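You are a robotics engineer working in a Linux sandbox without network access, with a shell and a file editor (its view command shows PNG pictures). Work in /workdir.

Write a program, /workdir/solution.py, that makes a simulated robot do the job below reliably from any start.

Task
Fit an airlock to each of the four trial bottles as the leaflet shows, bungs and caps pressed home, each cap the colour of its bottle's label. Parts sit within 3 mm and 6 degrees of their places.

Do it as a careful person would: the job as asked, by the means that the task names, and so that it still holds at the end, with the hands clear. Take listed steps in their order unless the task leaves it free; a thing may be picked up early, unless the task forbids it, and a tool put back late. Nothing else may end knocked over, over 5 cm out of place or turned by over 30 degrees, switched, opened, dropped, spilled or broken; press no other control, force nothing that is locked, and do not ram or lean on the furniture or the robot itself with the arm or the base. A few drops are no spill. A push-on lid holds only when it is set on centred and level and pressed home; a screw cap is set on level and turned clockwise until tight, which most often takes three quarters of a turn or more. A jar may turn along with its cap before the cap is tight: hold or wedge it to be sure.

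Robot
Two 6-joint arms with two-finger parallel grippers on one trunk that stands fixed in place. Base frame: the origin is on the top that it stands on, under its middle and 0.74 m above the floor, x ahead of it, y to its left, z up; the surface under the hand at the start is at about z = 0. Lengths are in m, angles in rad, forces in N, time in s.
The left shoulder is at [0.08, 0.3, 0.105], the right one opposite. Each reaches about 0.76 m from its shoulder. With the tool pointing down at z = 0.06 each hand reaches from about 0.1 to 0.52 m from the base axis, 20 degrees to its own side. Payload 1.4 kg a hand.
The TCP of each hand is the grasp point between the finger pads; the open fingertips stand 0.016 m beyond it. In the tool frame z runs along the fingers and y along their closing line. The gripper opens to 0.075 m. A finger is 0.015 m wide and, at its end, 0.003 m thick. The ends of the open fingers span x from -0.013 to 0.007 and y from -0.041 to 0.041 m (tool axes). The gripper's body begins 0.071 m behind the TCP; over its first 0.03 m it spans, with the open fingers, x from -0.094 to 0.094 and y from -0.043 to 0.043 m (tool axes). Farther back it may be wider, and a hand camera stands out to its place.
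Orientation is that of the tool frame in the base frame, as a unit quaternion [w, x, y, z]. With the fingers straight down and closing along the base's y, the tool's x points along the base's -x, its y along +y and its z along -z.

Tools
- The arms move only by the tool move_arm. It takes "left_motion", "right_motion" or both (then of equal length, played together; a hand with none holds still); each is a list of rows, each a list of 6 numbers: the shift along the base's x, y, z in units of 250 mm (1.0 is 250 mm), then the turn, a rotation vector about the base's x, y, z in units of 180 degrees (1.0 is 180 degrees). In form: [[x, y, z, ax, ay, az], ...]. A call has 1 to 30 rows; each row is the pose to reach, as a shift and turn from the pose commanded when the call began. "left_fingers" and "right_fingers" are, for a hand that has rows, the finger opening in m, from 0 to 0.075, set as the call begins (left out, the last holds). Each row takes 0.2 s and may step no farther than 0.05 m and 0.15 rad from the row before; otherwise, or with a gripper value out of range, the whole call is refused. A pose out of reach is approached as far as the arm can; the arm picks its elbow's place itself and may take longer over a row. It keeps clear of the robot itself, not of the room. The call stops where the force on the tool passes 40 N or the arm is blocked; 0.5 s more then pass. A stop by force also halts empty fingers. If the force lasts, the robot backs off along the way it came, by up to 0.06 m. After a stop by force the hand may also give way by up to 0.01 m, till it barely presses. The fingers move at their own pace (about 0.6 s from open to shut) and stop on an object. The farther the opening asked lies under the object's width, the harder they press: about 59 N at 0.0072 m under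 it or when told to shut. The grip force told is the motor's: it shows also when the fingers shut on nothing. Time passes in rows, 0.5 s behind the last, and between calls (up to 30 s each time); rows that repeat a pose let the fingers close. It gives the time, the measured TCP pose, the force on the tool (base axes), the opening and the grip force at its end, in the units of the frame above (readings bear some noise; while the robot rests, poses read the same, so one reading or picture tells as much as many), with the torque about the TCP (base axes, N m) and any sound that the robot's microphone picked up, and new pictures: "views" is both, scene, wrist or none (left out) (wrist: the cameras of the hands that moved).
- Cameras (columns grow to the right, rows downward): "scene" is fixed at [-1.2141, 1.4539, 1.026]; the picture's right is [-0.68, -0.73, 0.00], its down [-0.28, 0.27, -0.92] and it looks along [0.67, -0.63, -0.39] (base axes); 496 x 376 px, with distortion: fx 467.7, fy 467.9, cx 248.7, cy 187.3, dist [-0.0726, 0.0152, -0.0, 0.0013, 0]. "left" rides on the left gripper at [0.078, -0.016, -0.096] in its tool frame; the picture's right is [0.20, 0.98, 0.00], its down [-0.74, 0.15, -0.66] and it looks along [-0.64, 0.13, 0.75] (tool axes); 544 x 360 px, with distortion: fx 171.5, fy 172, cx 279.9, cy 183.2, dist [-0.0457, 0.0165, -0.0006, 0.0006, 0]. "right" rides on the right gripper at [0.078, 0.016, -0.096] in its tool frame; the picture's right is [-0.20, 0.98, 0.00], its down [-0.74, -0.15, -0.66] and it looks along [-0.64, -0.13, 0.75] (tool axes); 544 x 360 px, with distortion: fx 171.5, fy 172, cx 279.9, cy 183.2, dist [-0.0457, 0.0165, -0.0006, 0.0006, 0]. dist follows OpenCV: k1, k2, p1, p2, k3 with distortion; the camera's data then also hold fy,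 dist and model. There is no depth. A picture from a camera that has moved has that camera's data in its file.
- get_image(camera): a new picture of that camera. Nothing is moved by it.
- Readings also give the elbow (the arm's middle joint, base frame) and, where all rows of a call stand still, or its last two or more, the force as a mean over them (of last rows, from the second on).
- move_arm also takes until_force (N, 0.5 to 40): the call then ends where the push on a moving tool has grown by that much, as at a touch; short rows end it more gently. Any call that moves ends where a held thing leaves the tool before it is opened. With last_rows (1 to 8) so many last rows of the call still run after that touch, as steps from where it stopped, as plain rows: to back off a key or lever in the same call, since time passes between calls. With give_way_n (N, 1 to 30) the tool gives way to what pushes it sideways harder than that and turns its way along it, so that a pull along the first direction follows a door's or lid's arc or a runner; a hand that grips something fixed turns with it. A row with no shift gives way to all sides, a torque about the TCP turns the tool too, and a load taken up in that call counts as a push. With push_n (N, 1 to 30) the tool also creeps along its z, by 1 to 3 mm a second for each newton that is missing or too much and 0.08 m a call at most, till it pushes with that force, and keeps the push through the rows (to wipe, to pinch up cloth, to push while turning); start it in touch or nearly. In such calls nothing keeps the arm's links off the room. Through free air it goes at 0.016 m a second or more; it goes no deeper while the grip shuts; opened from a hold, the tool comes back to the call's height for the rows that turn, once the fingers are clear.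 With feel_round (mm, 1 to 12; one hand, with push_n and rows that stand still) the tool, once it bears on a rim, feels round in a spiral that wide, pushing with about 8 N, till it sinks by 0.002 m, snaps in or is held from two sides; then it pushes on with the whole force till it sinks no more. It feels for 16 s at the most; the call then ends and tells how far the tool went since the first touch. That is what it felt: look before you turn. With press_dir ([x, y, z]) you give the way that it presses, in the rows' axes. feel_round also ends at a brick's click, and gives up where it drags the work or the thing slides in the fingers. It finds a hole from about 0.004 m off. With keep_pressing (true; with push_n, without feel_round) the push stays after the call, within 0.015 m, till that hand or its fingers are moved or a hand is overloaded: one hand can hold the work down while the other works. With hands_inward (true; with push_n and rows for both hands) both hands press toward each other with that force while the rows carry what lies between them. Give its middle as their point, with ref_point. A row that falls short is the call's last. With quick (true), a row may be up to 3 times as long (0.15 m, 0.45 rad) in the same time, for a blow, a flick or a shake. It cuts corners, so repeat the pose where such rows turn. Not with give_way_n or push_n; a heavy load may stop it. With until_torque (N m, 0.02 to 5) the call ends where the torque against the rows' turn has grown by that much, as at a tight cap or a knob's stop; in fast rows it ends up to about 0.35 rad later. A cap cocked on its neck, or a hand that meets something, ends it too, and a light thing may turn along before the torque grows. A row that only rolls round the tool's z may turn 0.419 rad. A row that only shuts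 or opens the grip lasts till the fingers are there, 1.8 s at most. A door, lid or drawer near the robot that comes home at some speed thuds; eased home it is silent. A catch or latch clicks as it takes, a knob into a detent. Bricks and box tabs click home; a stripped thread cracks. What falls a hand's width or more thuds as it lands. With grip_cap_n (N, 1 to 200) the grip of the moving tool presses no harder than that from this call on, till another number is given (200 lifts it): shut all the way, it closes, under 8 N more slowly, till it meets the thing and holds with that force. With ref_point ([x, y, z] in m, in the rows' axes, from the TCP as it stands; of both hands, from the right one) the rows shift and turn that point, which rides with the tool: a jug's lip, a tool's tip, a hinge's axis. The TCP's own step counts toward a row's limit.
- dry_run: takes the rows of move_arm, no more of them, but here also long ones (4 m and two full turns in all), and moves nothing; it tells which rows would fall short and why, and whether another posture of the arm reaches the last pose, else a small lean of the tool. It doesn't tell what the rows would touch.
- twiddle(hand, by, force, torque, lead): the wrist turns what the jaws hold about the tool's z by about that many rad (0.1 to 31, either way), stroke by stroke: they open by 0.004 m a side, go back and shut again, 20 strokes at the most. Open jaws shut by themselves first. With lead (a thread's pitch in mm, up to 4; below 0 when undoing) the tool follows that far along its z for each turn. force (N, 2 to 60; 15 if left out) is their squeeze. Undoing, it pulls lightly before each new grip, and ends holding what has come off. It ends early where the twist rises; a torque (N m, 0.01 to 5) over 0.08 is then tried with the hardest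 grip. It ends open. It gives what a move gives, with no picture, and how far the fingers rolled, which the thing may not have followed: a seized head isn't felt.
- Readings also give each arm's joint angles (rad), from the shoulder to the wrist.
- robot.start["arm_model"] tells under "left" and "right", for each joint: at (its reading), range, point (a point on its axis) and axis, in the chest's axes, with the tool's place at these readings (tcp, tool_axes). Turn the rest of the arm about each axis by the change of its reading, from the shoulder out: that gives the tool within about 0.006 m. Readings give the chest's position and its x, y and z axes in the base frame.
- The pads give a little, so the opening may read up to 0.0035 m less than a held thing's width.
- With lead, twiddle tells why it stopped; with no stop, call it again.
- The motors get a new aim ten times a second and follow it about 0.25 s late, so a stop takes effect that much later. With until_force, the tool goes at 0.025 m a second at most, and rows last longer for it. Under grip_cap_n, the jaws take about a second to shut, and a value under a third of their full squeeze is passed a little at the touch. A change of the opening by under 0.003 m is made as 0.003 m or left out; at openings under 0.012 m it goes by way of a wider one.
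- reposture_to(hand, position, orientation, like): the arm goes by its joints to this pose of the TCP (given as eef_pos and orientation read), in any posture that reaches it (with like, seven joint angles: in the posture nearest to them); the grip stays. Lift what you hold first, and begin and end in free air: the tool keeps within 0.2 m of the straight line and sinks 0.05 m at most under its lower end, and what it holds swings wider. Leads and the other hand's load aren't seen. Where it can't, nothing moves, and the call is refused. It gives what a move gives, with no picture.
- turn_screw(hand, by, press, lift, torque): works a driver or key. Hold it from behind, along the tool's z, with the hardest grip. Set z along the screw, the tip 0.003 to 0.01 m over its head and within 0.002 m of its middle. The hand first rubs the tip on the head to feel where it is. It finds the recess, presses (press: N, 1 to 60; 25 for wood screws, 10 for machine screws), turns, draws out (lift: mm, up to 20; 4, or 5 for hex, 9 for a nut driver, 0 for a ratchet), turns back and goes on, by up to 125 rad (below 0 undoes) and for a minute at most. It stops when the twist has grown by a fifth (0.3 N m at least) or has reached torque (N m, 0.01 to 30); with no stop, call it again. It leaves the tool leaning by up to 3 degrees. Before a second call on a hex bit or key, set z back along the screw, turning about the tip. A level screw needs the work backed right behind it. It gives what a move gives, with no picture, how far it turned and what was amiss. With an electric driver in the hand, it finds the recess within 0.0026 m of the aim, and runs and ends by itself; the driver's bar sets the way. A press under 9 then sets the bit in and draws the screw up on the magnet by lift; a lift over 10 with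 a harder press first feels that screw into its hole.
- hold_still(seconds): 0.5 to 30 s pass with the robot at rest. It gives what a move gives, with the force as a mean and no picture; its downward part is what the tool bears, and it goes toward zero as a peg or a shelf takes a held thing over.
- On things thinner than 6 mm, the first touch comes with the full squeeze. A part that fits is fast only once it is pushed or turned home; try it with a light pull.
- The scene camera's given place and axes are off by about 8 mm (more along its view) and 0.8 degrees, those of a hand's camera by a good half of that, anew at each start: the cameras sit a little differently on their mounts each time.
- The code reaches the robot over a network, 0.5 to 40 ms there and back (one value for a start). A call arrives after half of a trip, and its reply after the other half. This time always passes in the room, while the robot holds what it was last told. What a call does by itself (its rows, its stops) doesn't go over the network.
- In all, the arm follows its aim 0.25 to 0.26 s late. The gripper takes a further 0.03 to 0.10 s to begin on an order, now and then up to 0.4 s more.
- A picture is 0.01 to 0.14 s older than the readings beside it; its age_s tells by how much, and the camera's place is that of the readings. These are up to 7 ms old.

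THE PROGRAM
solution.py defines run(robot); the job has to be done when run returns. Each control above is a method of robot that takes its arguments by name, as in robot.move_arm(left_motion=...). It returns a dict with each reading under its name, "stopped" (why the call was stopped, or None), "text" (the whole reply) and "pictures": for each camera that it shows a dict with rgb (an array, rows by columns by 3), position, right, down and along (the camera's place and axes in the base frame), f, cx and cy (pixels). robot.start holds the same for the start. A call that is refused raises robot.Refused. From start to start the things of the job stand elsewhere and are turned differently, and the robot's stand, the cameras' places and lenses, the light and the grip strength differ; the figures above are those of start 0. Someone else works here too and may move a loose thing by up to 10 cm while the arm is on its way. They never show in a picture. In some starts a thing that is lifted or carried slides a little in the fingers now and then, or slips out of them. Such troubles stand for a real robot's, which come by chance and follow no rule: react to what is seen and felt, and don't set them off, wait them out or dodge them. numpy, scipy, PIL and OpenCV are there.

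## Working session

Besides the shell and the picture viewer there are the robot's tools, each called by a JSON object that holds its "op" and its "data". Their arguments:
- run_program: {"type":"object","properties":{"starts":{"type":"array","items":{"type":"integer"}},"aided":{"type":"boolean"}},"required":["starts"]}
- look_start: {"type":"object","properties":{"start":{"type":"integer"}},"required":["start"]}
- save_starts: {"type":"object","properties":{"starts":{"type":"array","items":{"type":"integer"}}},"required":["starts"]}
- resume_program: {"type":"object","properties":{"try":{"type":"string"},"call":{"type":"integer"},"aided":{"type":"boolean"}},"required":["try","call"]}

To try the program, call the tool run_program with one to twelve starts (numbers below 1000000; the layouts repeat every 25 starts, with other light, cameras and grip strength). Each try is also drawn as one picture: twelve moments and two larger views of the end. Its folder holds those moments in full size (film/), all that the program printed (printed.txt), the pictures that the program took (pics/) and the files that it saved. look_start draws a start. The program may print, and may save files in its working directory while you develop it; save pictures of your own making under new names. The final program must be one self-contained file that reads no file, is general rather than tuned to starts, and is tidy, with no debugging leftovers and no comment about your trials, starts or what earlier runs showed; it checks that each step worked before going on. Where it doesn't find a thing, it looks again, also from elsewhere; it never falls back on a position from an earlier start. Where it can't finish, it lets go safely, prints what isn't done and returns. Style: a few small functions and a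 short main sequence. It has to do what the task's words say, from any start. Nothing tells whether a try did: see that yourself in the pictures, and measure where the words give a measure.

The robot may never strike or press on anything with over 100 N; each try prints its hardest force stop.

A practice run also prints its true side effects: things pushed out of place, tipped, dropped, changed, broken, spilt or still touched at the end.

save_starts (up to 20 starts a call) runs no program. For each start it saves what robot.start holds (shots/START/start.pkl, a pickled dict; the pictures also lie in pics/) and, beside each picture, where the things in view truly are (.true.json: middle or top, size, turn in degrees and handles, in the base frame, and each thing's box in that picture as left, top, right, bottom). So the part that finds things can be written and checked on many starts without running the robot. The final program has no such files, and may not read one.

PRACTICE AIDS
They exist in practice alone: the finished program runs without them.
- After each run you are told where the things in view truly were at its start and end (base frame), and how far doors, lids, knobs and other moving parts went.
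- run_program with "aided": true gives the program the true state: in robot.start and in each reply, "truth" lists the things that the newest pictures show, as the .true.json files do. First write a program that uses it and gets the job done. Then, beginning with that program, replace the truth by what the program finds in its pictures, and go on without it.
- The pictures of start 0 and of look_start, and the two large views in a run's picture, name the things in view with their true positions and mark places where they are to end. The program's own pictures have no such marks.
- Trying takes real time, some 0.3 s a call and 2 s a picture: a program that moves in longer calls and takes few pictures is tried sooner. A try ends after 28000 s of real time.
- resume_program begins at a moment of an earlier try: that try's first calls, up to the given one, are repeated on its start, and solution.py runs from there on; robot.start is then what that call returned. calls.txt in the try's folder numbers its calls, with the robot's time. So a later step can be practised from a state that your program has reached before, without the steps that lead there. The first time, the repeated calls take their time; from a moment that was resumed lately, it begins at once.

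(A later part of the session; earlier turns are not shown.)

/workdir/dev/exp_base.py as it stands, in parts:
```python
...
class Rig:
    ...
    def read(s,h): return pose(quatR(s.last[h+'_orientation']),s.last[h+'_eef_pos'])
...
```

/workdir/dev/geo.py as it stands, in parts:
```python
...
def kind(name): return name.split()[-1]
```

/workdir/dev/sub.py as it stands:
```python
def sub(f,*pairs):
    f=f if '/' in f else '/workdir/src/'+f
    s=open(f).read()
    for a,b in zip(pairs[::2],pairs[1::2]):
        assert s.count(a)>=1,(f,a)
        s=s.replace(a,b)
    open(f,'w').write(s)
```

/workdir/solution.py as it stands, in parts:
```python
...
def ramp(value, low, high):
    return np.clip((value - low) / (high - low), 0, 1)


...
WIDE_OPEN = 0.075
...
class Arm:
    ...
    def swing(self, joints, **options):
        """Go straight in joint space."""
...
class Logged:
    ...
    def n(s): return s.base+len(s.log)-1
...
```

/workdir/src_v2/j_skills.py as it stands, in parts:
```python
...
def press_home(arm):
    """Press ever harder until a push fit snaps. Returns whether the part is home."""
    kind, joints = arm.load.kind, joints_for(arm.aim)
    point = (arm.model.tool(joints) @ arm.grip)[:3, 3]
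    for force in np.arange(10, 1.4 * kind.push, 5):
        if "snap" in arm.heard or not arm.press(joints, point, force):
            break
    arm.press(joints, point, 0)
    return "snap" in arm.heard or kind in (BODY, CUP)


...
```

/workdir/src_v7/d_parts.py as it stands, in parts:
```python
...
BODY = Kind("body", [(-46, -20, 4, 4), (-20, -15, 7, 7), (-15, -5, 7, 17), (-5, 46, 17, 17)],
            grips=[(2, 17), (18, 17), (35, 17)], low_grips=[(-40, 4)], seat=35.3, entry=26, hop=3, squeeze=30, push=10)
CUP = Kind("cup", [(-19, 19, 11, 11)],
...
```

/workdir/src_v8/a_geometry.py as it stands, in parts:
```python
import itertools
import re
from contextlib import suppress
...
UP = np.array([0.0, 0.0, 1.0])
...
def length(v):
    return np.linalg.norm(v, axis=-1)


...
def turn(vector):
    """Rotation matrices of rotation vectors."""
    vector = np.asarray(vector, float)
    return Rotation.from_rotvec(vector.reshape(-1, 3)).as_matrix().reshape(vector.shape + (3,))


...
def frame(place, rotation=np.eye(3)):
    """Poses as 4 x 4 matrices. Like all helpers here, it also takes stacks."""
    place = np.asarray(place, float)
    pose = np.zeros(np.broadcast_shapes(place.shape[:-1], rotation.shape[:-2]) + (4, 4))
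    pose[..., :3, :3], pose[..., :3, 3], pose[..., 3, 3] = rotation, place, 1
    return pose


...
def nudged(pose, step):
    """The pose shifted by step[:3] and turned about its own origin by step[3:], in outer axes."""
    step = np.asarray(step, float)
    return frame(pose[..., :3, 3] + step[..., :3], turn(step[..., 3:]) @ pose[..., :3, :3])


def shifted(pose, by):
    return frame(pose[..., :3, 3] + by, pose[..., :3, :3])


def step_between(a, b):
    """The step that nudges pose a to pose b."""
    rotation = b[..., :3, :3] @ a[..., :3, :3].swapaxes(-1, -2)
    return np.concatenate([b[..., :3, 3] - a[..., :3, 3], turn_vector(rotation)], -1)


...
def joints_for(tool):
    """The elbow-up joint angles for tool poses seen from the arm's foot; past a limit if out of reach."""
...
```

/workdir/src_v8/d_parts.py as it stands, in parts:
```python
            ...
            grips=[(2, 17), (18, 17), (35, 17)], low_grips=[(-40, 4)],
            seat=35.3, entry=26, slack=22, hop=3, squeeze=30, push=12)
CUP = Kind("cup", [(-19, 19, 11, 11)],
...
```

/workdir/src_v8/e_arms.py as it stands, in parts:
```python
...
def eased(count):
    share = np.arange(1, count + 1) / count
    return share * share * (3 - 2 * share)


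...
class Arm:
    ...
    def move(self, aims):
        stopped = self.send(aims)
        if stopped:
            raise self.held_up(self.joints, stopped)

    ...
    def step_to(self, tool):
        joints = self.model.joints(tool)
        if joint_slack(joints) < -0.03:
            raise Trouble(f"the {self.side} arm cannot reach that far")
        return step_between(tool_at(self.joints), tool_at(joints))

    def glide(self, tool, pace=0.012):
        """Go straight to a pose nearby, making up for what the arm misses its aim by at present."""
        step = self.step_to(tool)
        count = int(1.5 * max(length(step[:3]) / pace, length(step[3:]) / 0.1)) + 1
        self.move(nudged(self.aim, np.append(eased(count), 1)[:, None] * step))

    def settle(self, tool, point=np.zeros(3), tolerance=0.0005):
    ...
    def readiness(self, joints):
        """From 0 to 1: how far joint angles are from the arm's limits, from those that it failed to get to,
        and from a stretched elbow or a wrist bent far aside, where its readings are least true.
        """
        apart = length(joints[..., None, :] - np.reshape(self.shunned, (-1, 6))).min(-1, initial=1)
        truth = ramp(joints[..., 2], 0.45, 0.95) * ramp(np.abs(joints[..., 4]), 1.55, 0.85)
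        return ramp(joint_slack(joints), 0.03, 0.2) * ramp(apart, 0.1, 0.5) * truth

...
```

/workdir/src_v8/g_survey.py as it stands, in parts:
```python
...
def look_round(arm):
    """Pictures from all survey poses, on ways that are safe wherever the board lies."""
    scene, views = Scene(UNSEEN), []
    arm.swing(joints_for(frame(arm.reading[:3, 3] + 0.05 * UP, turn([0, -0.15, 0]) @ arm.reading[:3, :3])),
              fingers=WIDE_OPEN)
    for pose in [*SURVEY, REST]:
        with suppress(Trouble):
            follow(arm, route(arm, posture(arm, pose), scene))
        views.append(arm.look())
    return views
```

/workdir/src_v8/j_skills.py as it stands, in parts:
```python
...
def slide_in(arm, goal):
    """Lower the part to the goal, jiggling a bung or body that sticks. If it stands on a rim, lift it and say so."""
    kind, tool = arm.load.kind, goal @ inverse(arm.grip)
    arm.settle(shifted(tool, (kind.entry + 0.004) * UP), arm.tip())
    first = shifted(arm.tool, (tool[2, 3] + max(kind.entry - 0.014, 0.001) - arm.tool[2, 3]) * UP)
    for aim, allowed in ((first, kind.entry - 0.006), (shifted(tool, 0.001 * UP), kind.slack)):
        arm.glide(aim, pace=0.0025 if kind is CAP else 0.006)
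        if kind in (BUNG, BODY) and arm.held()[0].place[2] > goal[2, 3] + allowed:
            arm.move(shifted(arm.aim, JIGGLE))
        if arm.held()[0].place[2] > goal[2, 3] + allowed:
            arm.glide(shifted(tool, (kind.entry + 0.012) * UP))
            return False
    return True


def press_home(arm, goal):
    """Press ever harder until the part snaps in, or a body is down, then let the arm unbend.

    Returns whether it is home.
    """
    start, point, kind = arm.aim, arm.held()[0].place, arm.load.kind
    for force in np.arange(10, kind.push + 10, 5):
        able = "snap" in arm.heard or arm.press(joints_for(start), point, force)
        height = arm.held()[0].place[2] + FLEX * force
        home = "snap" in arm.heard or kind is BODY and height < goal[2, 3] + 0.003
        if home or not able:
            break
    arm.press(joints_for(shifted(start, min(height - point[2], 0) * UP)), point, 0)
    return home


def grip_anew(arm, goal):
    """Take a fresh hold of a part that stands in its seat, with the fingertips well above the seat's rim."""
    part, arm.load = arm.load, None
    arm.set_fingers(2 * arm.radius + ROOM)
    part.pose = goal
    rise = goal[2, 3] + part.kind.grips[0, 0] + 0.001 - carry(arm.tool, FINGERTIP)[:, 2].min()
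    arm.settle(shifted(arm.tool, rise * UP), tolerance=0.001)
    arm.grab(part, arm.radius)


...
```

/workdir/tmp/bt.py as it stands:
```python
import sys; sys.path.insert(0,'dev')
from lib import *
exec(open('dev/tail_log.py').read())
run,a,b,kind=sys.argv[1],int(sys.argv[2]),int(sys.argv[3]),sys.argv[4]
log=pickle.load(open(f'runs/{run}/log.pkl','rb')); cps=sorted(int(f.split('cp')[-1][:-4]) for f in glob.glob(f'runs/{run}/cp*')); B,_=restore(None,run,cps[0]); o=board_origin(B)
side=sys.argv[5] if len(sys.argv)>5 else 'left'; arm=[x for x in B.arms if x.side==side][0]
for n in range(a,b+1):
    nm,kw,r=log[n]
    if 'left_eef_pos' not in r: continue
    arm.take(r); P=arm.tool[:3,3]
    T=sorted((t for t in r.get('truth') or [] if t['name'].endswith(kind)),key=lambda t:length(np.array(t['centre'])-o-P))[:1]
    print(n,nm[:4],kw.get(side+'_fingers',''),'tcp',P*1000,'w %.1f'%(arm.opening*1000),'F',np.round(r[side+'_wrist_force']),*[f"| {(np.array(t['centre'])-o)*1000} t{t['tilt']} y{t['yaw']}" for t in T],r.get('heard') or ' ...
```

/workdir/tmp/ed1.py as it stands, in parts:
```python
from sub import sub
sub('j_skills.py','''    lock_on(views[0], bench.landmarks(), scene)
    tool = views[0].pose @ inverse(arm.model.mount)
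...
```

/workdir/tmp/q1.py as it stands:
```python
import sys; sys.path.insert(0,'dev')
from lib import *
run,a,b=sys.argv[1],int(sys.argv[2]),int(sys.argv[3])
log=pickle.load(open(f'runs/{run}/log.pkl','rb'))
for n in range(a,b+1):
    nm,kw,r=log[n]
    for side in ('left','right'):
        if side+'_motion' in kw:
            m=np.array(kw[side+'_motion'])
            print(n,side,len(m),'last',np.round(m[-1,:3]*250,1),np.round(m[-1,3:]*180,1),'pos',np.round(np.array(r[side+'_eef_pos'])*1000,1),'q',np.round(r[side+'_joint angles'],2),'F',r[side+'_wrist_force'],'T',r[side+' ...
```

```bash
cd /workdir && export PYTHONPATH=dev:$PYTHONPATH && python3 - <<'E'
from sub import sub
sub('e_arms.py','''    def glide(self, tool, pace=0.012):
        """Go straight to a pose nearby, making up for what the arm misses its aim by at present."""
        step = self.step_to(tool)
        count = int(1.5 * max(length(step[:3]) / pace, length(step[3:]) / 0.1)) + 1
        self.move(nudged(self.aim, np.append(eased(count), 1)[:, None] * step))
''','''    def move_by(self, step, pace=0.012):
        count = int(1.5 * max(length(step[:3]) / pace, length(step[3:]) / 0.1)) + 1
        self.move(nudged(self.aim, np.append(eased(count), 1)[:, None] * step))

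    def glide(self, tool, pace=0.012):
        """Go straight to a pose nearby, making up for what the arm misses its aim by at present."""
        self.move_by(self.step_to(tool), pace)
''')
sub('j_skills.py','''    first = shifted(arm.tool, (tool''','''    clear = shifted(arm.aim, 0.008 * UP)
    first = shifted(arm.tool, (tool''',
'''            arm.glide(shifted(tool, (kind.entry + 0.012) * UP))
''','''            arm.move_by(step_between(arm.aim, clear), pace=0.006)
''')
E
grep -h -B4 -A3 REGRIP runs/038*/trace.txt | grep -v "view\|grab" | cut -c1-160; grep -h "press True  10" runs/038*/trace.txt | awk 'NF>6' | cut -c1-100; grep -A12 "c618" runs/038_start316/trace.txt | cut -c1-160
```

```text
c216 t406   hand 2 0.92/0.92 [ 0.3 -0.2 -1.8  0.4] err [-0.6 -0.6  0.4] tilt 0.7/1 true [-62. -37. 216.]
c224 t422   slide True [ 2.   1.  22.2]/4 [ 2.5  0.1 10. ]/2
c228 t431   press False  10:189/13 15:183/17 20:182/22 0:181/2
c231 t436   REGRIP
c233 t441   press True  10:180/12 0:182/1
c239 t451   confirm 0.44
--
c285 t553   slide False [ 2.4  1.  26.4]/5
c296 t570   slide True [ 3.9 -2.1 15. ]/1 [ 2.  -1.3  9.7]/3
c300 t578   press False  10:186/13 15:184/18 20:178/20 0:185/3
c304 t585   REGRIP
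c306 t589   press True  10:178/12 0:181/1
c311 t598   confirm 0.61
c240 t456   press True  10:182/10 15:177/18 0:181/2
c323 t638   press True  10:182/11 15:178/16 0:183/1
c618 t1194 TROUBLE the right arm was held up: stopped in row 15 (right hand): the held thing left the tool; the commanded pose is now the measured one
c619 t1196   view right 0.90 [-121.1  -94.8  168.5] dq 1.0
c622 t1200   view right 0.98 [-97.7 -92.7 151.9] dq 0.2
c624 t1201   missing 2 []
c624 t1201 plan left yellow [117.4 -83.2  16.5] tilt 0 pitch 35 merit 0.95 goal
c629 t1216   close True 0.84 err [ 0.5 -0.7 -0.4] tilt 0.1/0 true [116. -85.  17.]
c632 t1222   grab w 39.8 g 25
c637 t1232   view right 0.36 [  12.3 -227.7   85.4] dq 2.3
c641 t1240   hand 2 1.40/1.36 [ 0.9  0.2 -0.2 -0.3] err [-1.3 -0.   0.6] tilt 1.0/2 true [-61.  40. 242.]
c645 t1249   slide True [ 0.6 -0.3  2. ]/2 [ 0.5 -0.2  1.9]/1
c648 t1254   press True snap 10:223/10 15:221/16 0:224/1
c651 t1258 FIT yellow True
c651 t1258 plan right red [ 123.3 -261.4   16.5] tilt 0 pitch 50 merit 0.53 goal
```

```bash
cd /workdir && export PYTHONPATH=dev:$PYTHONPATH && s1=$(grep -h "c224 t422" runs/038_start306/trace.txt | wc -l); echo $s1; python3 tmp/bt.py 038_start306 220 235 body left | cut -c1-110;  python3 tmp/bt.py 038_start316 292 308 body left | cut -c1-110; python3 tmp/q1.py 038_start306 222 228 | cut -c1-140
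```

```text
1
220 move  tcp [-59.1 -40.9 222.7] w 33.1 F [-0. -0.  0.] | [-61. -40. 210.] t2 y77.0  
221 move  tcp [-59. -41. 223.] w 33.1 F [0. 0. 0.] | [-60. -39. 210.] t2 y77.0  
222 move  tcp [-57.8 -40.7 215.2] w 33.1 F [-3.  1.  4.] | [-59. -39. 203.] t3 y77.0  
223 move  tcp [-58.  -42.5 203.4] w 32.9 F [-0.  0.  0.] | [-58. -39. 191.] t3 y78.0  
224 move  tcp [-57.2 -41.7 203. ] w 32.9 F [-0.  1.  2.] | [-58. -39. 191.] t3 y78.0  
225 move  tcp [-56.8 -40.2 200. ] w 32.9 F [ 1. -1. 13.] | [-58. -39. 190.] t3 y78.0  
226 move  tcp [-57.3 -38.6 194.4] w 32.9 F [ 1. -1. 17.] | [-59. -38. 190.] t3 y79.0  
227 move  tcp [-56.9 -36.7 193.7] w 32.9 F [ 2.  0. 22.] | [-59. -38. 189.] t3 y79.0  
228 move  tcp [-58.6 -41.8 192.9] w 32.6 F [-1.  0.  2.] | [-60. -39. 181.] t1 y79.0  
229 move 0.04 tcp [-59.2 -41.1 186.9] w 39.6 F [0. 1. 1.] | [-60. -40. 181.] t0 y80.0  
230 move  tcp [-59.5 -41.1 192.2] w 39.6 F [-0. -0.  0.] | [-60. -40. 181.] t0 y80.0  
231 move 0.0 tcp [-59.8 -41.6 192.5] w 32.9 F [ 0. -0.  1.] | [-60. -39. 181.] t1 y80.0  
232 move  tcp [-59.9 -40.7 190.8] w 32.6 F [ 1. -1. 12.] | [-60. -39. 181.] t2 y81.0  
233 move  tcp [-60.3 -41.9 192.6] w 32.6 F [ 0. -0.  1.] | [-60. -39. 181.] t2 y80.0  
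234 move 0.046 tcp [-60.4 -42.1 192.3] w 45.6 F [-0. -0.  2.] | [-60. -40. 181.] t0 y80.0  
235 move  tcp [-60.2 -41.  203.1] w 45.6 F [-1. -0. -0.] | [-60. -40. 181.] t0 y80.0  
292 move  tcp [-60.4  40.5 224.7] w 32.2 F [ 0. -1. -0.] | [-57.  42. 209.] t7 y114.0  
293 move  tcp [-61.   40.2 225.6] w 32.2 F [0. 0. 0.] | [-57.  42. 210.] t7 y115.0  
294 move  tcp [-60.8  39.8 225.9] w 32.2 F [-0.  0. -0.] | [-57.  42. 210.] t7 y115.0  
295 move  tcp [-59.5  38.1 210.7] w 32.2 F [ 0. -0.  1.] | [-56.  40. 195.] t6 y115.0  
296 move  tcp [-62.2  39.2 205.3] w 32.2 F [-1. -1.  3.] | [-58.  41. 190.] t3 y114.0  
297 move  tcp [-63.6  38.6 200.9] w 32.2 F [-0. -2. 13.] | [-58.  41. 189.] t3 y114.0  
298 move  tcp [-64.2  37.9 198.5] w 32.2 F [-1. -1. 18.] | [-58.  41. 188.] t3 y114.0  
299 move  tcp [-64.6  37.8 192.9] w 32.2 F [-0. -1. 20.] | [-58.  41. 187.] t3 y114.0  
300 move  tcp [-63.   38.9 199.1] w 32.2 F [-2.  0.  3.] | [-58.  40. 184.] t2 y114.0  
301 move 0.04 tcp [-65.   38.1 194.2] w 40.3 F [0. 1. 2.] | [-60.  40. 181.] t0 y115.0  
302 move  tcp [-66.   41.1 192.1] w 40.3 F [ 0. -1.  0.] | [-60.  40. 181.] t0 y115.0  
303 move  tcp [-65.3  38.5 195.7] w 40.3 F [-0. -1.  0.] | [-60.  40. 181.] t0 y115.0  
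304 move 0.0 tcp [-65.1  38.  194.4] w 32.5 F [ 0. -0.  0.] | [-60.  41. 181.] t1 y115.0  
305 move  tcp [-66.   37.6 191.4] w 32.5 F [-1. -1. 12.] | [-60.  41. 181.] t1 y114.0  
306 move  tcp [-64.8  38.6 194.2] w 32.5 F [-0. -1.  1.] | [-60.  41. 181.] t1 y114.0  
307 move 0.046 tcp [-64.8  38.6 194.2] w 46.3 F [ 0. -0.  0.] | [-60.  40. 181.] t0 y114.0  
308 move  tcp [-65.3  39.9 205.9] w 46.3 F [ 0. -0. -1.] | [-60.  40. 181.] t0 y114.0  
222 left 6 last [ -0.2   0.  -17.8] [ 0. -0.  0.] pos [311.1  18.1 198.4] q [ 1.12 -0.34  0.    2.37 -0.16  2.29  0.21] F [-3.2, 1.2, 3.7] T
223 left 12 last [ 0.  0. -8.] [0. 0. 0.] pos [311.6  17.4 186.6] q [ 1.11 -0.32  0.    2.4  -0.21  2.27  0.21] F [-0.2, 0.2, 0.4] T [0.0, -
224 left 4 last [-1.7  0.8 -9.2] [1.3 0.6 0.2] pos [311.5  17.3 186.3] q [ 1.12 -0.32  0.    2.4  -0.22  2.29  0.21] F [-0.1, 1.4, 2.4] T [0
225 left 9 last [-21.   32.  -74.2] [15.8  8.8 -1.8] pos [312.   18.8 183.4] q [ 1.12 -0.31  0.    2.41 -0.22  2.3   0.19] F [0.8, -1.0, 12.
226 left 6 last [-13.5  22.1 -31.7] [ 7.8  4.6 -0.8] pos [311.7  21.1 177.9] q [ 1.12 -0.31  0.    2.41 -0.21  2.3   0.2 ] F [1.2, -1.3, 17.
227 left 6 last [-15.2  25.5 -27.3] [ 7.8  4.7 -0.6] pos [312.3  23.2 177.2] q [ 1.12 -0.31  0.    2.41 -0.2   2.31  0.19] F [1.9, 0.4, 21.9
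228 left 17 last [ 49.7 -79.7 129.9] [-31.3 -18.    3.3] pos [309.9  17.6 176.3] q [ 1.12 -0.3   0.    2.42 -0.22  2.29  0.22] F [-0.7, 0.5,
```

```bash
cd /workdir && export PYTHONPATH=dev:$PYTHONPATH && python3 - <<'E'
from sub import sub
sub('d_parts.py','squeeze=30, push=12)','squeeze=30, push=10)')
sub('j_skills.py','np.arange(10, kind.push + 10, 5)','np.arange(10, 1.4 * kind.push, 5)',
'''    """Take a fresh hold of a part that stands in its seat, with the fingertips well above the seat's rim."""''',
'''    """Let a part settle in its seat and take a fresh hold of it, with the fingertips well above the seat's rim."""''')
E
cat src/b_shapes.py src/c_vision.py
```

```text
# ---------------------------------------------------------------------------- shapes


class Shape:
    """Solids (centre, half sizes, round or not) and edge samples (point, direction, two face normals)."""

    def __init__(self, solids, edges):
        self.solids = np.reshape(solids, (-1, 7)).astype(float)
        self.edges = np.reshape(edges, (-1, 4, 3)).astype(float)

    def __add__(self, other):
        return Shape(np.vstack([self.solids, other.solids]), np.vstack([self.edges, other.edges]))


def box(half_x, half_y, bottom, top, x=0.0, y=0.0):
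    centre = np.array([x, y, (bottom + top) / 2])
    half, edges = np.array([half_x, half_y, (top - bottom) / 2]), []
    for i in range(3):
        along, a, b = np.roll(np.eye(3), i, 0)
        steps = np.arange(0.002 - half @ along, half @ along, 0.006)
        edges += [[centre + half * (u + v) + t * along, along, u, v] for u in (a, -a) for v in (b, -b) for t in steps]
    return Shape([*centre, *half, 0], edges)


def cone(bottom, top, bottom_radius, top_radius=None, sides=40):
    top_radius = top_radius or bottom_radius

    def spoke(i):
        return np.array([np.cos(2 * np.pi * i / sides), np.sin(2 * np.pi * i / sides), 0])

    def face(i):
        return unit(spoke(i) * (top - bottom) + UP * (bottom_radius - top_radius))

    edges = []
    for i in range(sides):
        low, high = bottom_radius * spoke(i) + bottom * UP, top_radius * spoke(i) + top * UP
        around = np.cross(UP, spoke(i))
        edges += [[low, around, face(i), -UP], [high, around, face(i), UP]]
        edges += [[low + t * unit(high - low), unit(high - low), face(i - 0.5), face(i + 0.5)]
                  for t in np.arange(0.001, length(high - low), 0.0025 if top_radius > 0.005 else 0.001)]
    radius = (bottom_radius + top_radius) / 2
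    return Shape([0, 0, (bottom + top) / 2, radius, radius, (top - bottom) / 2, 1], edges)


class Thing:
    """A shape at a pose, with the name of the colour that it shows."""

    def __init__(self, shape, pose, colour=None):
        self.shape, self.pose, self.colour = shape, pose, colour

    @property
    def place(self):
        return self.pose[:3, 3]

    @property
    def axis(self):
        return self.pose[:3, 2]

    def contour(self, eye):
        """Where its surface turns away from the eye: points, their directions and outward normals."""
        edges = self.shape.edges @ self.pose[:3, :3].T
        sight = edges[:, 0] + self.place - eye
        on = (dot(edges[:, 2], sight) > 0) != (dot(edges[:, 3], sight) > 0)
        edges, outward = edges[on], unit(np.cross(edges[on, 1], sight[on]))
        return eye + sight[on], edges[:, 1], outward * np.sign(dot(outward, edges[:, 2] + edges[:, 3]))[:, None]


class Scene:
    """The solids of some things, for distances and lines of sight."""

    def __init__(self, things):
        self.inward = inverse(np.concatenate([t.pose @ frame(t.shape.solids[:, :3]) for t in things]))
        solids = np.concatenate([t.shape.solids for t in things])
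        self.half, self.round = solids[:, 3:6], solids[:, 6] > 0

    def gaps(self, centres, radii=0.0):
        """Each ball's distance from the nearest solid: negative for an overlap, 0.03 at the most."""
        flat, radii = centres.reshape(-1, 3), np.broadcast_to(radii, centres.shape[:-1]).ravel()
        nearest = radii + 0.03
        for inward, half, is_round in zip(self.inward, self.half, self.round):
            local = np.abs(inward[:3, :3] @ flat.T + inward[:3, 3:])
            near = np.nonzero((local - half[:, None]).max(0) < nearest)[0]
            beyond = local[:, near].T - half
            if is_round:
                beyond = np.c_[np.hypot(*local[:2, near]) - half[0], beyond[:, 2]]
            gap = length(np.maximum(beyond, 0)) + np.minimum(beyond.max(1), 0)
            nearest[near] = np.minimum(nearest[near], gap)
        return (nearest - radii).reshape(centres.shape[:-1])

    def hides(self, eye, points):
        """Which points lie behind a solid, seen from the eye."""
        start = carry(self.inward, eye[None])
        way, half = carry(self.inward, points) - start + 1e-9, self.half[:, None] - 0.0012
        first, last = (-start - np.sign(way) * half) / way, (-start + np.sign(way) * half) / way
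        square = dot(way[..., :2], way[..., :2])
        middle = -dot(start[..., :2], way[..., :2]) / square
        chord = middle ** 2 - (dot(start[..., :2], start[..., :2]) - half[..., 0] ** 2) / square
        chord = np.sign(chord) * np.sqrt(np.abs(chord))
        first[self.round, :, :2] = (middle - chord)[self.round, :, None]
        last[self.round, :, :2] = (middle + chord)[self.round, :, None]
        return (np.maximum(first.max(-1), 0) < np.minimum(last.min(-1), 1)).any(0)


# ---------------------------------------------------------------------------- the workplace
# Places are in the board's frame: from the middle of the mat, on the table, x away from the robot.

MAT_HALF, MAT_TOP = np.array([0.16, 0.38]), 0.009
BLOCK_HALF, BLOCK_TOP = 0.049, 0.036
LEAFLET_HALF = 0.209
NECKS = np.array([[-0.06, y, 0.146] for y in (0.12, 0.04, -0.04, -0.12)])

MAT = Thing(box(*MAT_HALF, 0, MAT_TOP), np.eye(4), "not wood")
RACK = Thing(box(0.046, 0.175, MAT_TOP, 0.021) + box(0.028, 0.175, 0.114, 0.122), frame([-0.06, 0, 0]), "wood")
BLOCK = Thing(box(BLOCK_HALF, BLOCK_HALF, MAT_TOP, BLOCK_TOP), frame([0.075, 0.26, 0]), "wood")
BOTTLE_NECKS = [Thing(cone(-0.021, 0, 0.018), frame(neck), "not wood") for neck in NECKS]
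LANDMARKS = [MAT, RACK, BLOCK, *BOTTLE_NECKS]
TABLE = Thing(box(1, 1, -0.2, 0), np.eye(4))
WALLS = Thing(box(0.2, 1, 0, 1, x=0.57) + box(1, 0.2, 0, 1, y=-0.85), np.eye(4))
FURNITURE = LANDMARKS + [
    TABLE,
    WALLS,
    *(Thing(cone(-0.125, -0.04, 0.034), frame(neck)) for neck in NECKS),                    # bottles
    *(Thing(cone(0.02, 0.127, 0.007), frame([-0.06, y, 0])) for y in (-0.165, 0.165)),      # the rack's posts
]
LEAFLET = Thing(box(0.07, LEAFLET_HALF + 0.002, 0, 0.305, x=0.07), frame([0.178, 0, 0], turn([0, 0.53, 0])))
# ---------------------------------------------------------------------------- pictures


def ramp(value, low, high):
    return np.clip((value - low) / (high - low), 0, 1)


def pick_pixels(image, pixels):
    pixels = pixels.astype(np.float32).reshape(-1, pixels.shape[-2], 2)
    return cv2.remap(image, pixels, None, cv2.INTER_LINEAR, borderMode=cv2.BORDER_REPLICATE)


class View:
    """A hand camera's picture, with the camera's true pose as far as it is known."""

    def __init__(self, picture, joints, pose, table=None):
        self.image = cv2.GaussianBlur(picture["rgb"].astype(np.float32), (0, 0), 0.7)
        self.focus, self.centre = np.array([picture["f"], picture["fy"]]), np.array([picture["cx"], picture["cy"]])
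        self.distortion, self.joints, self.pose = picture["dist"], joints, pose
        self.free = np.ones(self.image.shape[:2], np.uint8)
        self.maps, self.table_colour = {}, table

    @property
    def eye(self):
        return self.pose[:3, 3]

    def project(self, points):
        local = (points - self.eye) @ self.pose[:3, :3]
        flat = local[..., :2] / np.maximum(local[..., 2:], 1e-3)
        k1, k2, p1, p2, _ = self.distortion
        square = np.minimum(dot(flat, flat), 6)[..., None]
        scale = 1 + k1 * square + k2 * square ** 2 + 2 * (flat @ [p2, p1])[..., None]
        return self.focus * (flat * scale + square * [p2, p1]) + self.centre

    def shows(self, pixels):
        """Which pixels lie in the picture and clear of the camera's own hand."""
        corner = np.array(self.free.shape[::-1]) - 3
        column, row = np.moveaxis(np.clip(pixels, 0, corner).astype(int), -1, 0)
        return ((pixels > 2) & (pixels < corner)).all(-1) & (self.free[row, column] > 0)

    def sees(self, points, scene):
        seen = self.shows(self.project(points))
        seen[seen] = ~scene.hides(self.eye, points[seen])
        return seen

    def likeness(self, colour):
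        if colour not in self.maps:
            self.maps[colour] = colour_map(self, colour).astype(np.float32)
        return self.maps[colour]


def colour_map(view, colour):
    """How much each pixel looks like a material, judged against the colour of the table."""
    if colour in ("wood", "not wood"):
        wood = ramp(view.image[..., 0] - 0.8 * view.image[..., 2], 10, 80)
        return wood if colour == "wood" else 1 - wood
    relative = (view.image + 8) / (view.table_colour + 8)
    red, light, blue = np.moveaxis(np.log(relative), -1, 0)
    red, blue = red - light, blue - light
    crimson = ramp(blue + 0.3 * red, 0.15, 0.27)
    pale = ramp(relative @ [-0.69, 0, 1], 0.33, 0.62) * ramp(blue - red, 0.75, 0.6)
    return {"bung": lambda: ramp(red + blue, 0.17, 0.35) * ramp(red, 0.1, 0.3) * (1 - crimson),
            "body": lambda: ramp(red, -0.42, -0.32) * (ramp(relative @ [-3.15, 2.63, 1.11], 0, 1.2)
                                                       + 0.3 * pale * ramp(red, -0.05, -0.22)),
            "cup": lambda: ramp(red, -0.3, -0.16) * ramp(red, 0.2, 0) * (0.8 * pale * ramp(blue - red, 0.05, 0.2)
                                                                         + 0.2 * ramp(light, -0.6, -0.2)),
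            "red": lambda: ramp(red + blue, 0.35, 0.55) * crimson,
            "yellow": lambda: ramp(blue, -0.25, -0.5) * ramp(red, 0.3, 0.15) * ramp(red, -0.4, -0.2),
            "green": lambda: ramp(red, -0.28, -0.45) * ramp(blue, 0.15, 0),
            "blue": lambda: ramp(blue, 0.33, 0.48) * ramp(red, -0.15, -0.3)}[colour]()


def table_colour(views, scene):
    spots = np.mgrid[-0.25:0.3:0.02, -0.56:0.52:0.02, 0:1].reshape(3, -1).T + 0.002 * UP
    spots = spots[(np.abs(spots[:, :2]) > MAT_HALF + 0.02).any(1)]
    return np.median(np.vstack([pick_pixels(view.image, view.project(spots))[0, view.sees(spots, scene)]
                                for view in views]), 0)


def find_leaflet(views, scene):
    """Slide the leaflet along the mat, in steps of 1 mm, to where the pictures show its two sides."""
    across, width = np.arange(-0.4, 0.4, 0.001), round(2000 * LEAFLET_HALF)
    points = carry(LEAFLET.pose, np.array([[[0.002, y, z] for z in np.arange(0.01, 0.2, 0.01)] for y in across]))
    edges, seen = 0, 0.5
    for view in views:
        weight = view.sees(points, scene) * ramp(length(points - view.eye), 0.5, 0.15)
        contrast = length(np.gradient(pick_pixels(view.image, view.project(points)), axis=0))
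        edges, seen = edges + (weight * np.tanh(contrast / 8)).sum(1), seen + weight.sum(1)
    middle = across[np.argmax((edges / seen)[:-width] + (edges / seen)[width:]) + width // 2]
    return Thing(LEAFLET.shape, shifted(LEAFLET.pose, [0, middle, 0]))


def outline(view, thing, scene):
    """The visible points of a thing's outline, their pixels, outward normals and pixel gradients."""
    points, along, outward = thing.contour(view.eye)
    seen = view.sees(points, scene)
    points, along, outward = points[seen], along[seen], outward[seen]
    pixels = view.project(points)
    normals = unit(view.project(points + 1e-4 * along) - pixels) @ [[0, 1], [-1, 0]]
    rate = dot(view.project(points + 1e-4 * outward) - pixels, normals)[:, None] / 1e-4
    return points, pixels, normals * np.sign(rate), outward * np.abs(rate)


def edge_offsets(view, colour, pixels, normals, reach):
    """How far along each normal the colour ends, in pixels, and how clearly. Pale parts may show any edge."""
    steps, pale = np.arange(-reach - 2, reach + 2.1, 0.5), colour in ("body", "cup")
    lines = pixels[:, None] + steps[:, None] * normals[:, None]
    colours = sum(pick_pixels(view.image, lines + normals[:, None] @ [[0, by], [-by, 0]]) for by in (-1.2, 0, 1.2)) / 3
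    like = pick_pixels(view.likeness(colour), lines)
    contrast = length(colours[:, 5:-3] - colours[:, 3:-5]) * view.shows(lines[:, 4:-4])
    fall = like[:, :-8] - like[:, 8:]
    contrast *= 2.5 * ramp(fall, -0.2, 0.1) if pale else ramp(fall, 0, 0.3)
    steps, each = steps[4:-4], np.arange(len(pixels))
    best = np.argmax(np.sqrt(contrast) * np.exp(-0.5 * (steps / reach) ** 2), 1).clip(1, len(steps) - 2)
    best = (best + np.argmax([contrast[each, best + i] for i in (-1, 0, 1)], 0) - 1).clip(1, len(steps) - 2)
    before, peak, after = (contrast[each, best + i] for i in (-1, 0, 1))
    fine = np.clip(0.5 * (before - after) / np.minimum(before - 2 * peak + after, -1e-6), -0.5, 0.5)
    return steps[best] + 0.5 * fine, ramp(peak, 4, 20) * (peak >= np.maximum(before, after))


def edge_evidence(view, things, scene, reach, pivot):
    """Normal equations for the nudge about the pivot that brings the things onto their edges."""
    weight, pull = np.zeros((6, 6)), np.zeros(6)
    for thing in things:
        points, pixels, normals, gradients = outline(view, thing, scene)
        if len(points):
            near = max(1, 0.15 / length(points - view.eye).mean())
            offsets, clarity = edge_offsets(view, thing.colour, pixels, normals, near * reach)
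            spread = near * max(0.5, reach / 3)
            slopes = np.c_[gradients, np.cross(points - pivot, gradients)]
            trust = clarity / (1 + (offsets / spread) ** 2) ** 2 / (3 * (spread / near) ** 2)
            weight, pull = weight + (slopes.T * trust) @ slopes, pull + slopes.T @ (trust * offsets)
    return weight, pull


def share_on_edges(view, things, scene):
    hits, count = 0, 1
    for thing in things:
        _, pixels, normals, _ = outline(view, thing, scene)
        if len(pixels):
            offsets, clarity = edge_offsets(view, thing.colour, pixels, normals, 2)
            hits, count = hits + clarity @ np.exp(-2 * offsets ** 2), count + len(pixels)
    return hits / count


def softened(weight, pull, spread):
    """The evidence that is left once an independent error of this spread is allowed for."""
    soft = np.linalg.inv(np.eye(6) + weight * spread ** 2)
    return soft @ weight, soft @ pull


# ---------------------------------------------------------------------------- calibration

ERROR_SPREAD = np.repeat([0.02, 0.02, 0.05, 0.05, 0.006, 0.006], 3)     # foot, joint zeros, camera mount
PLAY = np.repeat([0.0005, 0.0015], 3)                                   # what no such error explains
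STRAY = np.repeat([0.003, 0.012], 3)                                    # how a hand may be off in an odd posture


def aligned(view, marks, scene, reaches, pivot, spread):
    """A copy of the view, its camera nudged about the pivot so that the marks lie on their edges."""
    guess, trust, step = copy(view), np.diag(spread ** -2), np.zeros(6)
    for reach in reaches:
        weight, pull = edge_evidence(guess, marks, scene, reach, pivot)
        step -= np.linalg.solve(weight + trust, pull + trust @ step)
        guess.pose = nudged(frame(pivot), step) @ frame(-pivot) @ view.pose
    return guess


def lock_on(view, marks, scene):
    """Move the view's camera if a wide search finds the marks' edges much better than a narrow one does."""
    near, far = (aligned(view, marks, scene, reaches, view.eye, 4 * STRAY)
                 for reaches in ((4, 3, 2, 2), (22, 16, 12, 9, 6, 4, 3, 2, 2)))
    if share_on_edges(far, marks, scene) > share_on_edges(near, marks, scene) + 0.1:
        view.pose = far.pose


class Calibration:
    """An arm's true foot, joint zeros and camera mount, found from the board's edges in its pictures."""

    def __init__(self, foot, mount):
        self.rough_foot, self.rough_mount = foot, mount
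        self.errors, self.records = np.zeros(18), []

    @property
    def foot(self):
        return nudged(self.rough_foot, self.errors[:6])

    @property
    def mount(self):
        return nudged(self.rough_mount, self.errors[12:])

    def links(self, joints):
        return self.foot @ link_frames(joints + self.errors[6:12])

    def tool(self, joints):
        return self.links(joints)[..., 6, :, :]

    def joints(self, tool):
        return joints_for(inverse(self.foot) @ tool) - self.errors[6:12]

    def camera(self, joints):
        return self.tool(joints) @ self.mount

    def find_board(self, views):
        """Move the origin to where the pictures best show the dark mat on the wooden table."""
        share = np.linspace(-1, 1, 15)
        rim = np.array([[t, side] for t in share for side in (-1, 1)] + [[side, t] for t in share for side in (-1, 1)])
        band = np.pad(np.vstack([rim * (MAT_HALF + 0.025), rim * (MAT_HALF - 0.025)]), [(0, 0), (0, 1)])
        middles = np.mgrid[0.22:0.45:0.01, -0.16:0.165:0.01, 0:1].reshape(3, -1).T
        wood, seen = 0, 0
        for view in views:
            pixels = view.project(middles[:, None] + band)
            shown = view.shows(pixels)
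            wood, seen = wood + shown * pick_pixels(view.likeness("wood"), pixels), seen + shown
        outside, inside = np.split((wood - seen * np.sum(wood) / np.sum(seen)) / (seen + 1), 2, axis=1)
        self.rough_foot = shifted(self.rough_foot, -middles[np.argmax((outside - inside).sum(1))])
        for view in views:
            view.pose = self.camera(view.joints)

    def fit(self, views, marks, scene, reaches, keep=True):
        """Take in the views, narrowing the search for edges step by step, and correct their poses."""
        for reach in reaches:
            evidence = [edge_evidence(view, marks, scene, reach, view.eye) for view in views]
            fresh = [(view.joints, view.pose, *softened(weight, -pull, PLAY))
                     for view, (weight, pull) in zip(views, evidence)]
            self.solve(self.records + fresh)
            for view, (joints, pose, weight, pull) in zip(views, fresh):
                step = step_between(pose, self.camera(joints))
                view.pose = nudged(pose, step + PLAY ** 2 * (pull - weight @ step))
        self.records += fresh * keep

    def solve(self, records):
        joints, poses, weights, pulls = map(np.array, zip(*records))
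        errors, steps = self.errors, []
        for change in np.vstack([np.zeros(18), 1e-5 * np.eye(18)]):
            self.errors = errors + change
            steps.append(step_between(poses, self.camera(joints)))
        slopes = np.moveaxis((np.array(steps[1:]) - steps[0]) / 1e-5, 0, 1)
        weight = (slopes @ weights @ slopes.swapaxes(1, 2)).sum(0) + np.diag(ERROR_SPREAD ** -2)
        pull = (slopes @ (pulls[..., None] - weights @ steps[0][..., None])).sum(0)[:, 0]
        self.errors = errors + np.linalg.solve(weight, pull - errors / ERROR_SPREAD ** 2)
```

```bash
cd /workdir && sed -n '46,$p' src/d_parts.py
```

```text
BUNG = Kind("bung", [(-15.5, 0, 11.2, 14), (0, 15.5, 16.3, 16.3)],
            grips=[(6, 16.3)], low_grips=[(-8, 16.3)], seat=0, entry=15.5, slack=7, hop=3, squeeze=20, push=25)
BODY = Kind("body", [(-46, -20, 4, 4), (-20, -15, 7, 7), (-15, -5, 7, 17), (-5, 46, 17, 17)],
            grips=[(2, 17), (18, 17), (35, 17)], low_grips=[(-40, 4)],
            seat=35.3, entry=26, slack=22, hop=3, squeeze=30, push=10)
CUP = Kind("cup", [(-19, 19, 11, 11)],
           grips=[(12, 11)], low_grips=[(0, 11), (-12, 11)], seat=71, entry=31, slack=4, hop=3, squeeze=12, push=0)
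CAP = Kind("cap", [(-7.5, 7.5, 20.3, 20.3)],
           grips=[(-5, 20.3)], low_grips=[], seat=78, entry=11, slack=7, hop=1.7, squeeze=28, push=25)
MOUTH_HEIGHT = NECKS[0, 2] + BODY.seat + BODY.half_length    # of a fitted body
CUP_DEPTH = 0.011                                           # of a fitted cup's top under that mouth
CAP_COLOURS = ("red", "yellow", "green", "blue")
ALL_PARTS = [(BUNG, "bung"), (BODY, "body"), (CUP, "cup")] * 4 + [(CAP, colour) for colour in CAP_COLOURS]


class Part(Thing):
    def __init__(self, kind, pose, colour):
        super().__init__(kind.shape, pose, colour)
        self.kind, self.sure = kind, True


def ground_height(points, block=True, inset=0.0):
    x, y = points[..., 0], points[..., 1]
    on_mat = (np.abs(x) < MAT_HALF[0] - inset) & (np.abs(y) < MAT_HALF[1] - inset)
    on_block = (np.maximum(np.abs(x - BLOCK.place[0]), np.abs(y - BLOCK.place[1])) < BLOCK_HALF) & block
    return np.where(on_block, BLOCK_TOP, MAT_TOP * on_mat)


def resting(kind, poses):
    """The poses, raised or lowered until the part touches the ground.

    A body's stem stands in the block's holes. At the mat's edge there is leeway: a cup that fell off it lies
    up against it, and a level cap may jut out over it by half.
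    """
    points, rise = carry(poses, kind.skin), poses[..., 2, 2, None]
    inset = 0.004 * (kind is CUP) * (np.abs(rise) < 0.5) - 0.006 * (kind is CAP) * (rise > 0.99)
    ground = ground_height(points, (kind is not BODY) | (rise < 0.95), inset)
    return shifted(poses, (ground - points[..., 2]).max(-1)[..., None] * UP)


def toppled(kind, poses):
    """The resting poses, tilted until the part's weight sinks no farther."""
    tilts = np.pad([[0, 0]] + [[np.cos(t), np.sin(t)] for t in np.arange(8) * np.pi / 4], [(0, 0), (3, 1)])
    for angle in [0.05] * 12 + [0.025, 0.012, 0.006]:
        tries = resting(kind, nudged(poses[:, None], angle * tilts))
        heights = tries[..., 2, 3] + kind.weight_height * tries[..., 2, 2] + 0.001 * angle * length(tilts)
        poses = tries[np.arange(len(poses)), heights.argmin(1)]
    return poses


def view_weights(views, place, scene):
    """How much each view can tell about a place; the six best count."""
    weights = np.array([view.sees(place[None], scene)[0] * ramp(length(view.eye - place), 0.6, 0.15) ** 2
                        for view in views])
    return weights * (weights >= np.sort(weights)[-6:][0])


def borders(kind, poses, view, fringe):
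    """Pixels just inside and just outside the outline of each pose, and which of them the view shows."""
    places, axes = poses[:, :3, 3], poses[:, :3, 2]
    to_eye = unit(view.eye - places)
    side = unit(np.cross(axes, to_eye))
    facing = frame(places, np.stack([np.cross(side, axes), side, axes], -1))
    outlines = kind.outlines[(np.degrees(np.arccos(0.999 * dot(axes, to_eye))) // 10).astype(int)]
    points, outward = carry(facing, outlines[:, 0]), outlines[:, 1] @ facing[:, :3, :3].swapaxes(1, 2)
    inside, outside = view.project(points - fringe * outward), view.project(points + fringe * outward)
    return inside, outside, view.shows(inside) & view.shows(outside) & (points[..., 2] > ground_height(points) - 0.003)


def match(part, poses, views, weights, fringe=0.002):
    """How well the part's colour ends within the fringe of each pose's outline: 1 at best, 0 for nothing."""
    score, seen = np.zeros(len(poses)), 0.15
    for view, weight in zip(views, weights):
        if weight > 0:
            inside, outside, shown = borders(part.kind, poses, view, fringe)
            likeness = view.likeness(part.colour)
            contrast = pick_pixels(likeness, inside) - pick_pixels(likeness, outside)
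            score = score + weight * (np.tanh(2.5 * contrast) * shown).mean(1)
            seen = seen + weight * shown.mean(1)
    return score / seen


def edge_match(part, poses, views):
    """How much of each pose's outline runs along edges, whatever lies behind the part."""
    score = 0
    for view in views:
        inside, outside, shown = borders(part.kind, poses, view, 0.0012)
        middle, along = (inside + outside) / 2, (outside - inside) @ [[0, 0.5], [-0.5, 0]]
        across, lengthwise = (length(pick_pixels(view.image, a) - pick_pixels(view.image, b))
                              for a, b in ((inside, outside), (middle - along, middle + along)))
        clarity = np.tanh((across - lengthwise) / (15 + lengthwise))
        clarity *= 0.5 + 0.5 * pick_pixels(view.likeness(part.colour), inside)
        score = score + np.where(shown, clarity, 0.25).mean(1) / len(views)
    return score


def overlap(kind, poses, scene):
    """From 0 to 1: how far the core of a part at each pose runs into other things."""
    core = kind.balls[kind.balls[:, 3] > 0.01, :3]
    return ramp(scene.gaps(carry(poses, core)).min(-1), 0.004, -0.002)


def refine(part, poses, views, scene, tether=0):
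    """Give the part the free resting pose, from about these groups of poses, that fits the views best.

    The tether is what each metre from its present place costs. Returns the score.
    """
    weights, anchor = view_weights(views, part.place, scene), part.kind.bulk(part.pose)
    for count, fringe in zip((24, 16, 10, 6, 4, 2, 1), (0.007, 0.005, 0.004, 0.003, 0.002, 0.002, 0.0015)):
        poses = resting(part.kind, poses)
        scores = match(part, poses.reshape(-1, 4, 4), views, weights, fringe).reshape(poses.shape[:2])
        scores -= overlap(part.kind, poses, scene) + tether * length(part.kind.bulk(poses) - anchor)
        head_start = 30 * (fringe - 0.0015) * (np.abs(poses[:, 0, 2, 2]) > 0.99)    # upright poses are few
        order = np.argsort(-scores.max(1) - head_start)[:count]
        leaders = toppled(part.kind, poses[order, scores.argmax(1)[order]])
        slides = RANDOM.normal(0, fringe, (len(leaders), 40, 6)) * [0.5, 0.5, 0, 0, 0, 20]
        poses = nudged(leaders[:, None], slides * (np.arange(40) > 0)[:, None])
    part.pose = poses[0, 0]
    return scores.max()


def rough_poses(kind, near):
    """Groups of poses with the part's bulk about a place, one group for each way that it may lie or stand."""
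    lying = [[np.cos(t), np.sin(t), rise] for t in np.arange(16) * np.pi / 8 for rise in (0, 0.6)]
    axes = [UP] if kind is CAP else [UP, -UP] + lying
    span = np.linspace(-1, 1, 7) * (0.7 * kind.half_length + 0.005)
    places = near + np.array([[x, y, 0] for x in span for y in span])
    return frame_along(places, np.array(axes)[:, None]) @ frame(-kind.bulk_height * UP)


def colour_votes(colour, grid, views):
    """How much more the views show of the colour at each grid point than round about."""
    votes, seen = 0, 0.15
    for view in views:
        pixels = view.project(grid)
        weight = view.shows(pixels) * ramp(length(grid - view.eye), 0.6, 0.15) ** 2
        votes, seen = votes + weight * pick_pixels(view.likeness(colour), pixels), seen + weight
    return cv2.GaussianBlur(votes / seen, (0, 0), 1) - cv2.GaussianBlur(votes / seen, (0, 0), 5)


def likely_places(kind, colour, views, scene):
    """Free places on the table where the colour stands out, the likeliest first."""
    grid = np.moveaxis(np.mgrid[-0.36:0.35:0.006, -0.62:0.54:0.006, 0:1], 0, -1)[:, :, 0]
    grid[..., 2] = ground_height(grid) + 0.014
    votes = np.max([colour_votes(colour, grid + rise * UP, views) for rise in [0] + [0.04] * (kind is BODY)], 0)
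    votes *= scene.gaps(grid) > 0.004
    peaks = (votes == cv2.dilate(votes, np.ones((7, 7)))) & (votes > 0.08)
    return grid[peaks][np.argsort(-votes[peaks])]


def find_parts(wanted, views, known, least_score):
    """As many of the wanted parts (kind, colour) as the views show besides the known things."""
    scene, guesses, found = Scene(known), [], []
    for kind, colour in dict.fromkeys(wanted):
        tries = 3 * wanted.count((kind, colour)) + (10 if kind in (BODY, CUP) else 2)
        for place in likely_places(kind, colour, views, scene)[:tries]:
            part = Part(kind, frame(place), colour)
            guesses.append((refine(part, rough_poses(kind, place), views, scene), part))
    for score, part in sorted(guesses, key=lambda guess: -guess[0]):
        short = sum(other.colour == part.colour for other in found) < wanted.count((part.kind, part.colour))
        if score > least_score and short and overlap(part.kind, part.pose, Scene(known + found)) < 0.3:
            found.append(part)
    return found


def snap_to_edges(part, view, others):
    """Slide a resting part onto its edges in a view."""
    start, trust = part.pose, np.diag(np.array([0.003, 0.003, 0.0002, 0.01, 0.01, 0.1]) ** -2)
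    for reach in (4, 3, 2, 2):
        weight, pull = softened(*edge_evidence(view, [part], Scene(others + [part]), reach, part.place), PLAY / 2)
        part.pose = nudged(part.pose, np.linalg.solve(weight + trust, pull + trust @ step_between(part.pose, start)))


def turn_closed_end_up(part, views, scene):
    """Let a cup's z point to its closed end: the open one darkens toward the eye. Returns how clear that is."""
    disc = np.array([[x, y, 0] for x in range(-5, 6) for y in range(-5, 6) if x * x + y * y < 27]) / 1000
    evidence = 0.05 * part.axis[2]
    for view, end in itertools.product(views, (1, -1)):
        middle, spots = part.place + end * part.kind.half_length * part.axis, disc @ part.pose[:3, :3].T
        shade = pick_pixels(view.image, view.project(middle + spots))[0].mean(1) + 10
        near = spots @ (view.eye - middle) >= 0
        weight = ramp(end * unit(view.eye - middle) @ part.axis, 0.25, 0.6) * view_weights([view], middle, scene)[0]
        darkening = np.percentile(shade[~near], 90) / np.percentile(shade[near], 10)
        evidence += end * weight * np.clip((1.16 - darkening) / 0.1, -1.5, 1)
    part.pose = frame_along(part.place, part.axis * (1 if evidence >= 0 else -1))
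    return abs(evidence)


def cup_in_mouth(view, mouth):
    """How far off the axis the bright top of a cup shows through the mouth of its body, and how clearly."""
    spokes, offset = turn(np.radians(np.arange(0, 360, 6))[:, None] * UP)[:, 0], np.zeros(3)
    top = mouth - CUP_DEPTH * UP
    for reach in (0.004, 0.001):
        rim = top + offset + 0.01 * spokes
        crossing = rim + (view.eye - rim) * CUP_DEPTH / (view.eye - top)[2]
        seen = (length(crossing - mouth) < 0.0125) & view.shows(view.project(rim))
        offsets = offset + np.mgrid[-reach:reach:0.0002, -reach:reach:0.0002, 0:1].reshape(3, -1).T
        inner, outer = (pick_pixels(view.image, view.project(top + offsets[:, None] + radius * spokes)).mean(-1)
                        for radius in (0.0093, 0.0107))
        scores = np.tanh((inner - outer) / 30) @ seen / max(seen.sum(), 15)
        scores *= length(offsets) < 0.004
        offset = offsets[scores.argmax()]
    return offset, scores.max()


def read_labels(views, scene):
    """The colours of the bottles' labels, in the order of NECKS."""
    around = np.array([[0.036 * np.cos(t), 0.036 * np.sin(t), -depth]
                       for t in np.arange(0, 2 * np.pi, 0.15) for depth in np.arange(0.05, 0.12, 0.004)])
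    shares = np.zeros((len(NECKS), len(CAP_COLOURS)))
    for (i, neck), view in itertools.product(enumerate(NECKS), views):
        seen = view.sees(neck + around, scene) & (dot(unit(view.eye - neck - around), around * [1, 1, 0]) > 0.018)
        shares[i] += [pick_pixels(view.likeness(c), view.project(neck + around))[0] @ seen for c in CAP_COLOURS]
    shares = (shares + 1) / (shares + 1).sum(0)
    order = max(itertools.permutations(range(len(NECKS))), key=lambda order: shares[range(len(NECKS)), order].sum())
    return [CAP_COLOURS[i] for i in order]
```

```bash
cd /workdir && export PYTHONPATH=dev:$PYTHONPATH && python3 - <<'E'
from sub import sub
sub('a_geometry.py','import itertools\n','''"""Fits an airlock to each of the four trial bottles: first the bungs, then the bodies, the cups and the caps.

Both hands look round, which calibrates the arms against the work board and finds the parts and the labels.
Each part is measured again before it is taken, lined up over its bottle in the view of both hands, brought home
and checked. After any trouble the hands are emptied, the parts are looked for anew and the step is tried again.
"""
import itertools
''')
sub('g_survey.py','''    arm.swing(joints_for(frame(arm.reading[:3, 3] + 0.05 * UP, turn([0, -0.15, 0]) @ arm.reading[:3, :3])),
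              fingers=WIDE_OPEN)
''','''    with suppress(Trouble):
        arm.swing(joints_for(nudged(arm.reading, [0, 0, 0.05, 0, -0.15, 0])), fingers=WIDE_OPEN)
''')
E
dev/build.sh && python3 - <<'E'
import ast,re,collections
s=open('/workdir/solution.py').read(); t=ast.parse(s)
print(len(s.splitlines()),'lines; long:',[i+1 for i,l in enumerate(s.splitlines()) if len(l)>120])
uses=collections.Counter([n.id for n in ast.walk(t) if isinstance(n,ast.Name) and isinstance(n.ctx,ast.Load)]+[n.attr for n in ast.walk(t) if isinstance(n,ast.Attribute) and isinstance(n.ctx,ast.Load)])
defs={n.name for n in ast.walk(t) if isinstance(n,(ast.FunctionDef,ast.ClassDef))}|{n.id for n in ast.walk(t) if isinstance(n,ast.Name) and isinstance(n.ctx,ast.Store)}|{n.attr for n in ast.walk(t) if isinstance(n,ast.Attribute) and isinstance(n.ctx,ast.Store)}|{(a.asname or a.name) for n in ast.walk(t) if isinstance(n,(ast.Import,ast.ImportFrom)) for a in n.names}
print('unused',sorted(d for d in defs if not uses[d] and not d.startswith('_')))
for f in ast.walk(t):
    if isinstance(f,ast.FunctionDef):
        L={n.id for n in ast.walk(f) if isinstance(n,ast.Name) and isinstance(n.ctx,ast.Load)}
        U=[x for x in [a.arg for a in f.args.args]+[n.id for n in ast.walk(f) if isinstance(n,ast.Name) and isinstance(n.ctx,ast.Store)] if x not in L and x not in('_','self')]
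        if U: print(f.name,U)
print(sorted(((f.end_lineno-f.lineno+1,f.name) for f in ast.walk(t) if isinstance(f,ast.FunctionDef)),reverse=True)[:6])
print(re.findall(r'open\(|pickle|truth\b|sleep',s))
E
```

```text
1784 lines; long: []
unused ['run']
[(25, 'take'), (24, 'fit'), (23, 'viewpoint'), (23, 'send'), (21, 'fit_grip'), (21, 'connect')]
['truth', 'truth']
```

```bash
cd /workdir && export PYTHONPATH=dev:$PYTHONPATH && python3 - <<'E'
from sub import sub
sub('e_arms.py','        truth = ramp(','        accuracy = ramp(','ramp(apart, 0.1, 0.5) * truth','ramp(apart, 0.1, 0.5) * accuracy',
'''from 0 to 1''' if False else '''how far joint angles are from the arm's limits, from those that it failed to get to,''','''how far joint angles are from the arm's limits, from those that it shuns,''')
E
dev/build.sh && cp -r src src_v9 && md5sum solution.py
```

```text
d50a025d4174c575987b5c5598e606ab  solution.py
```

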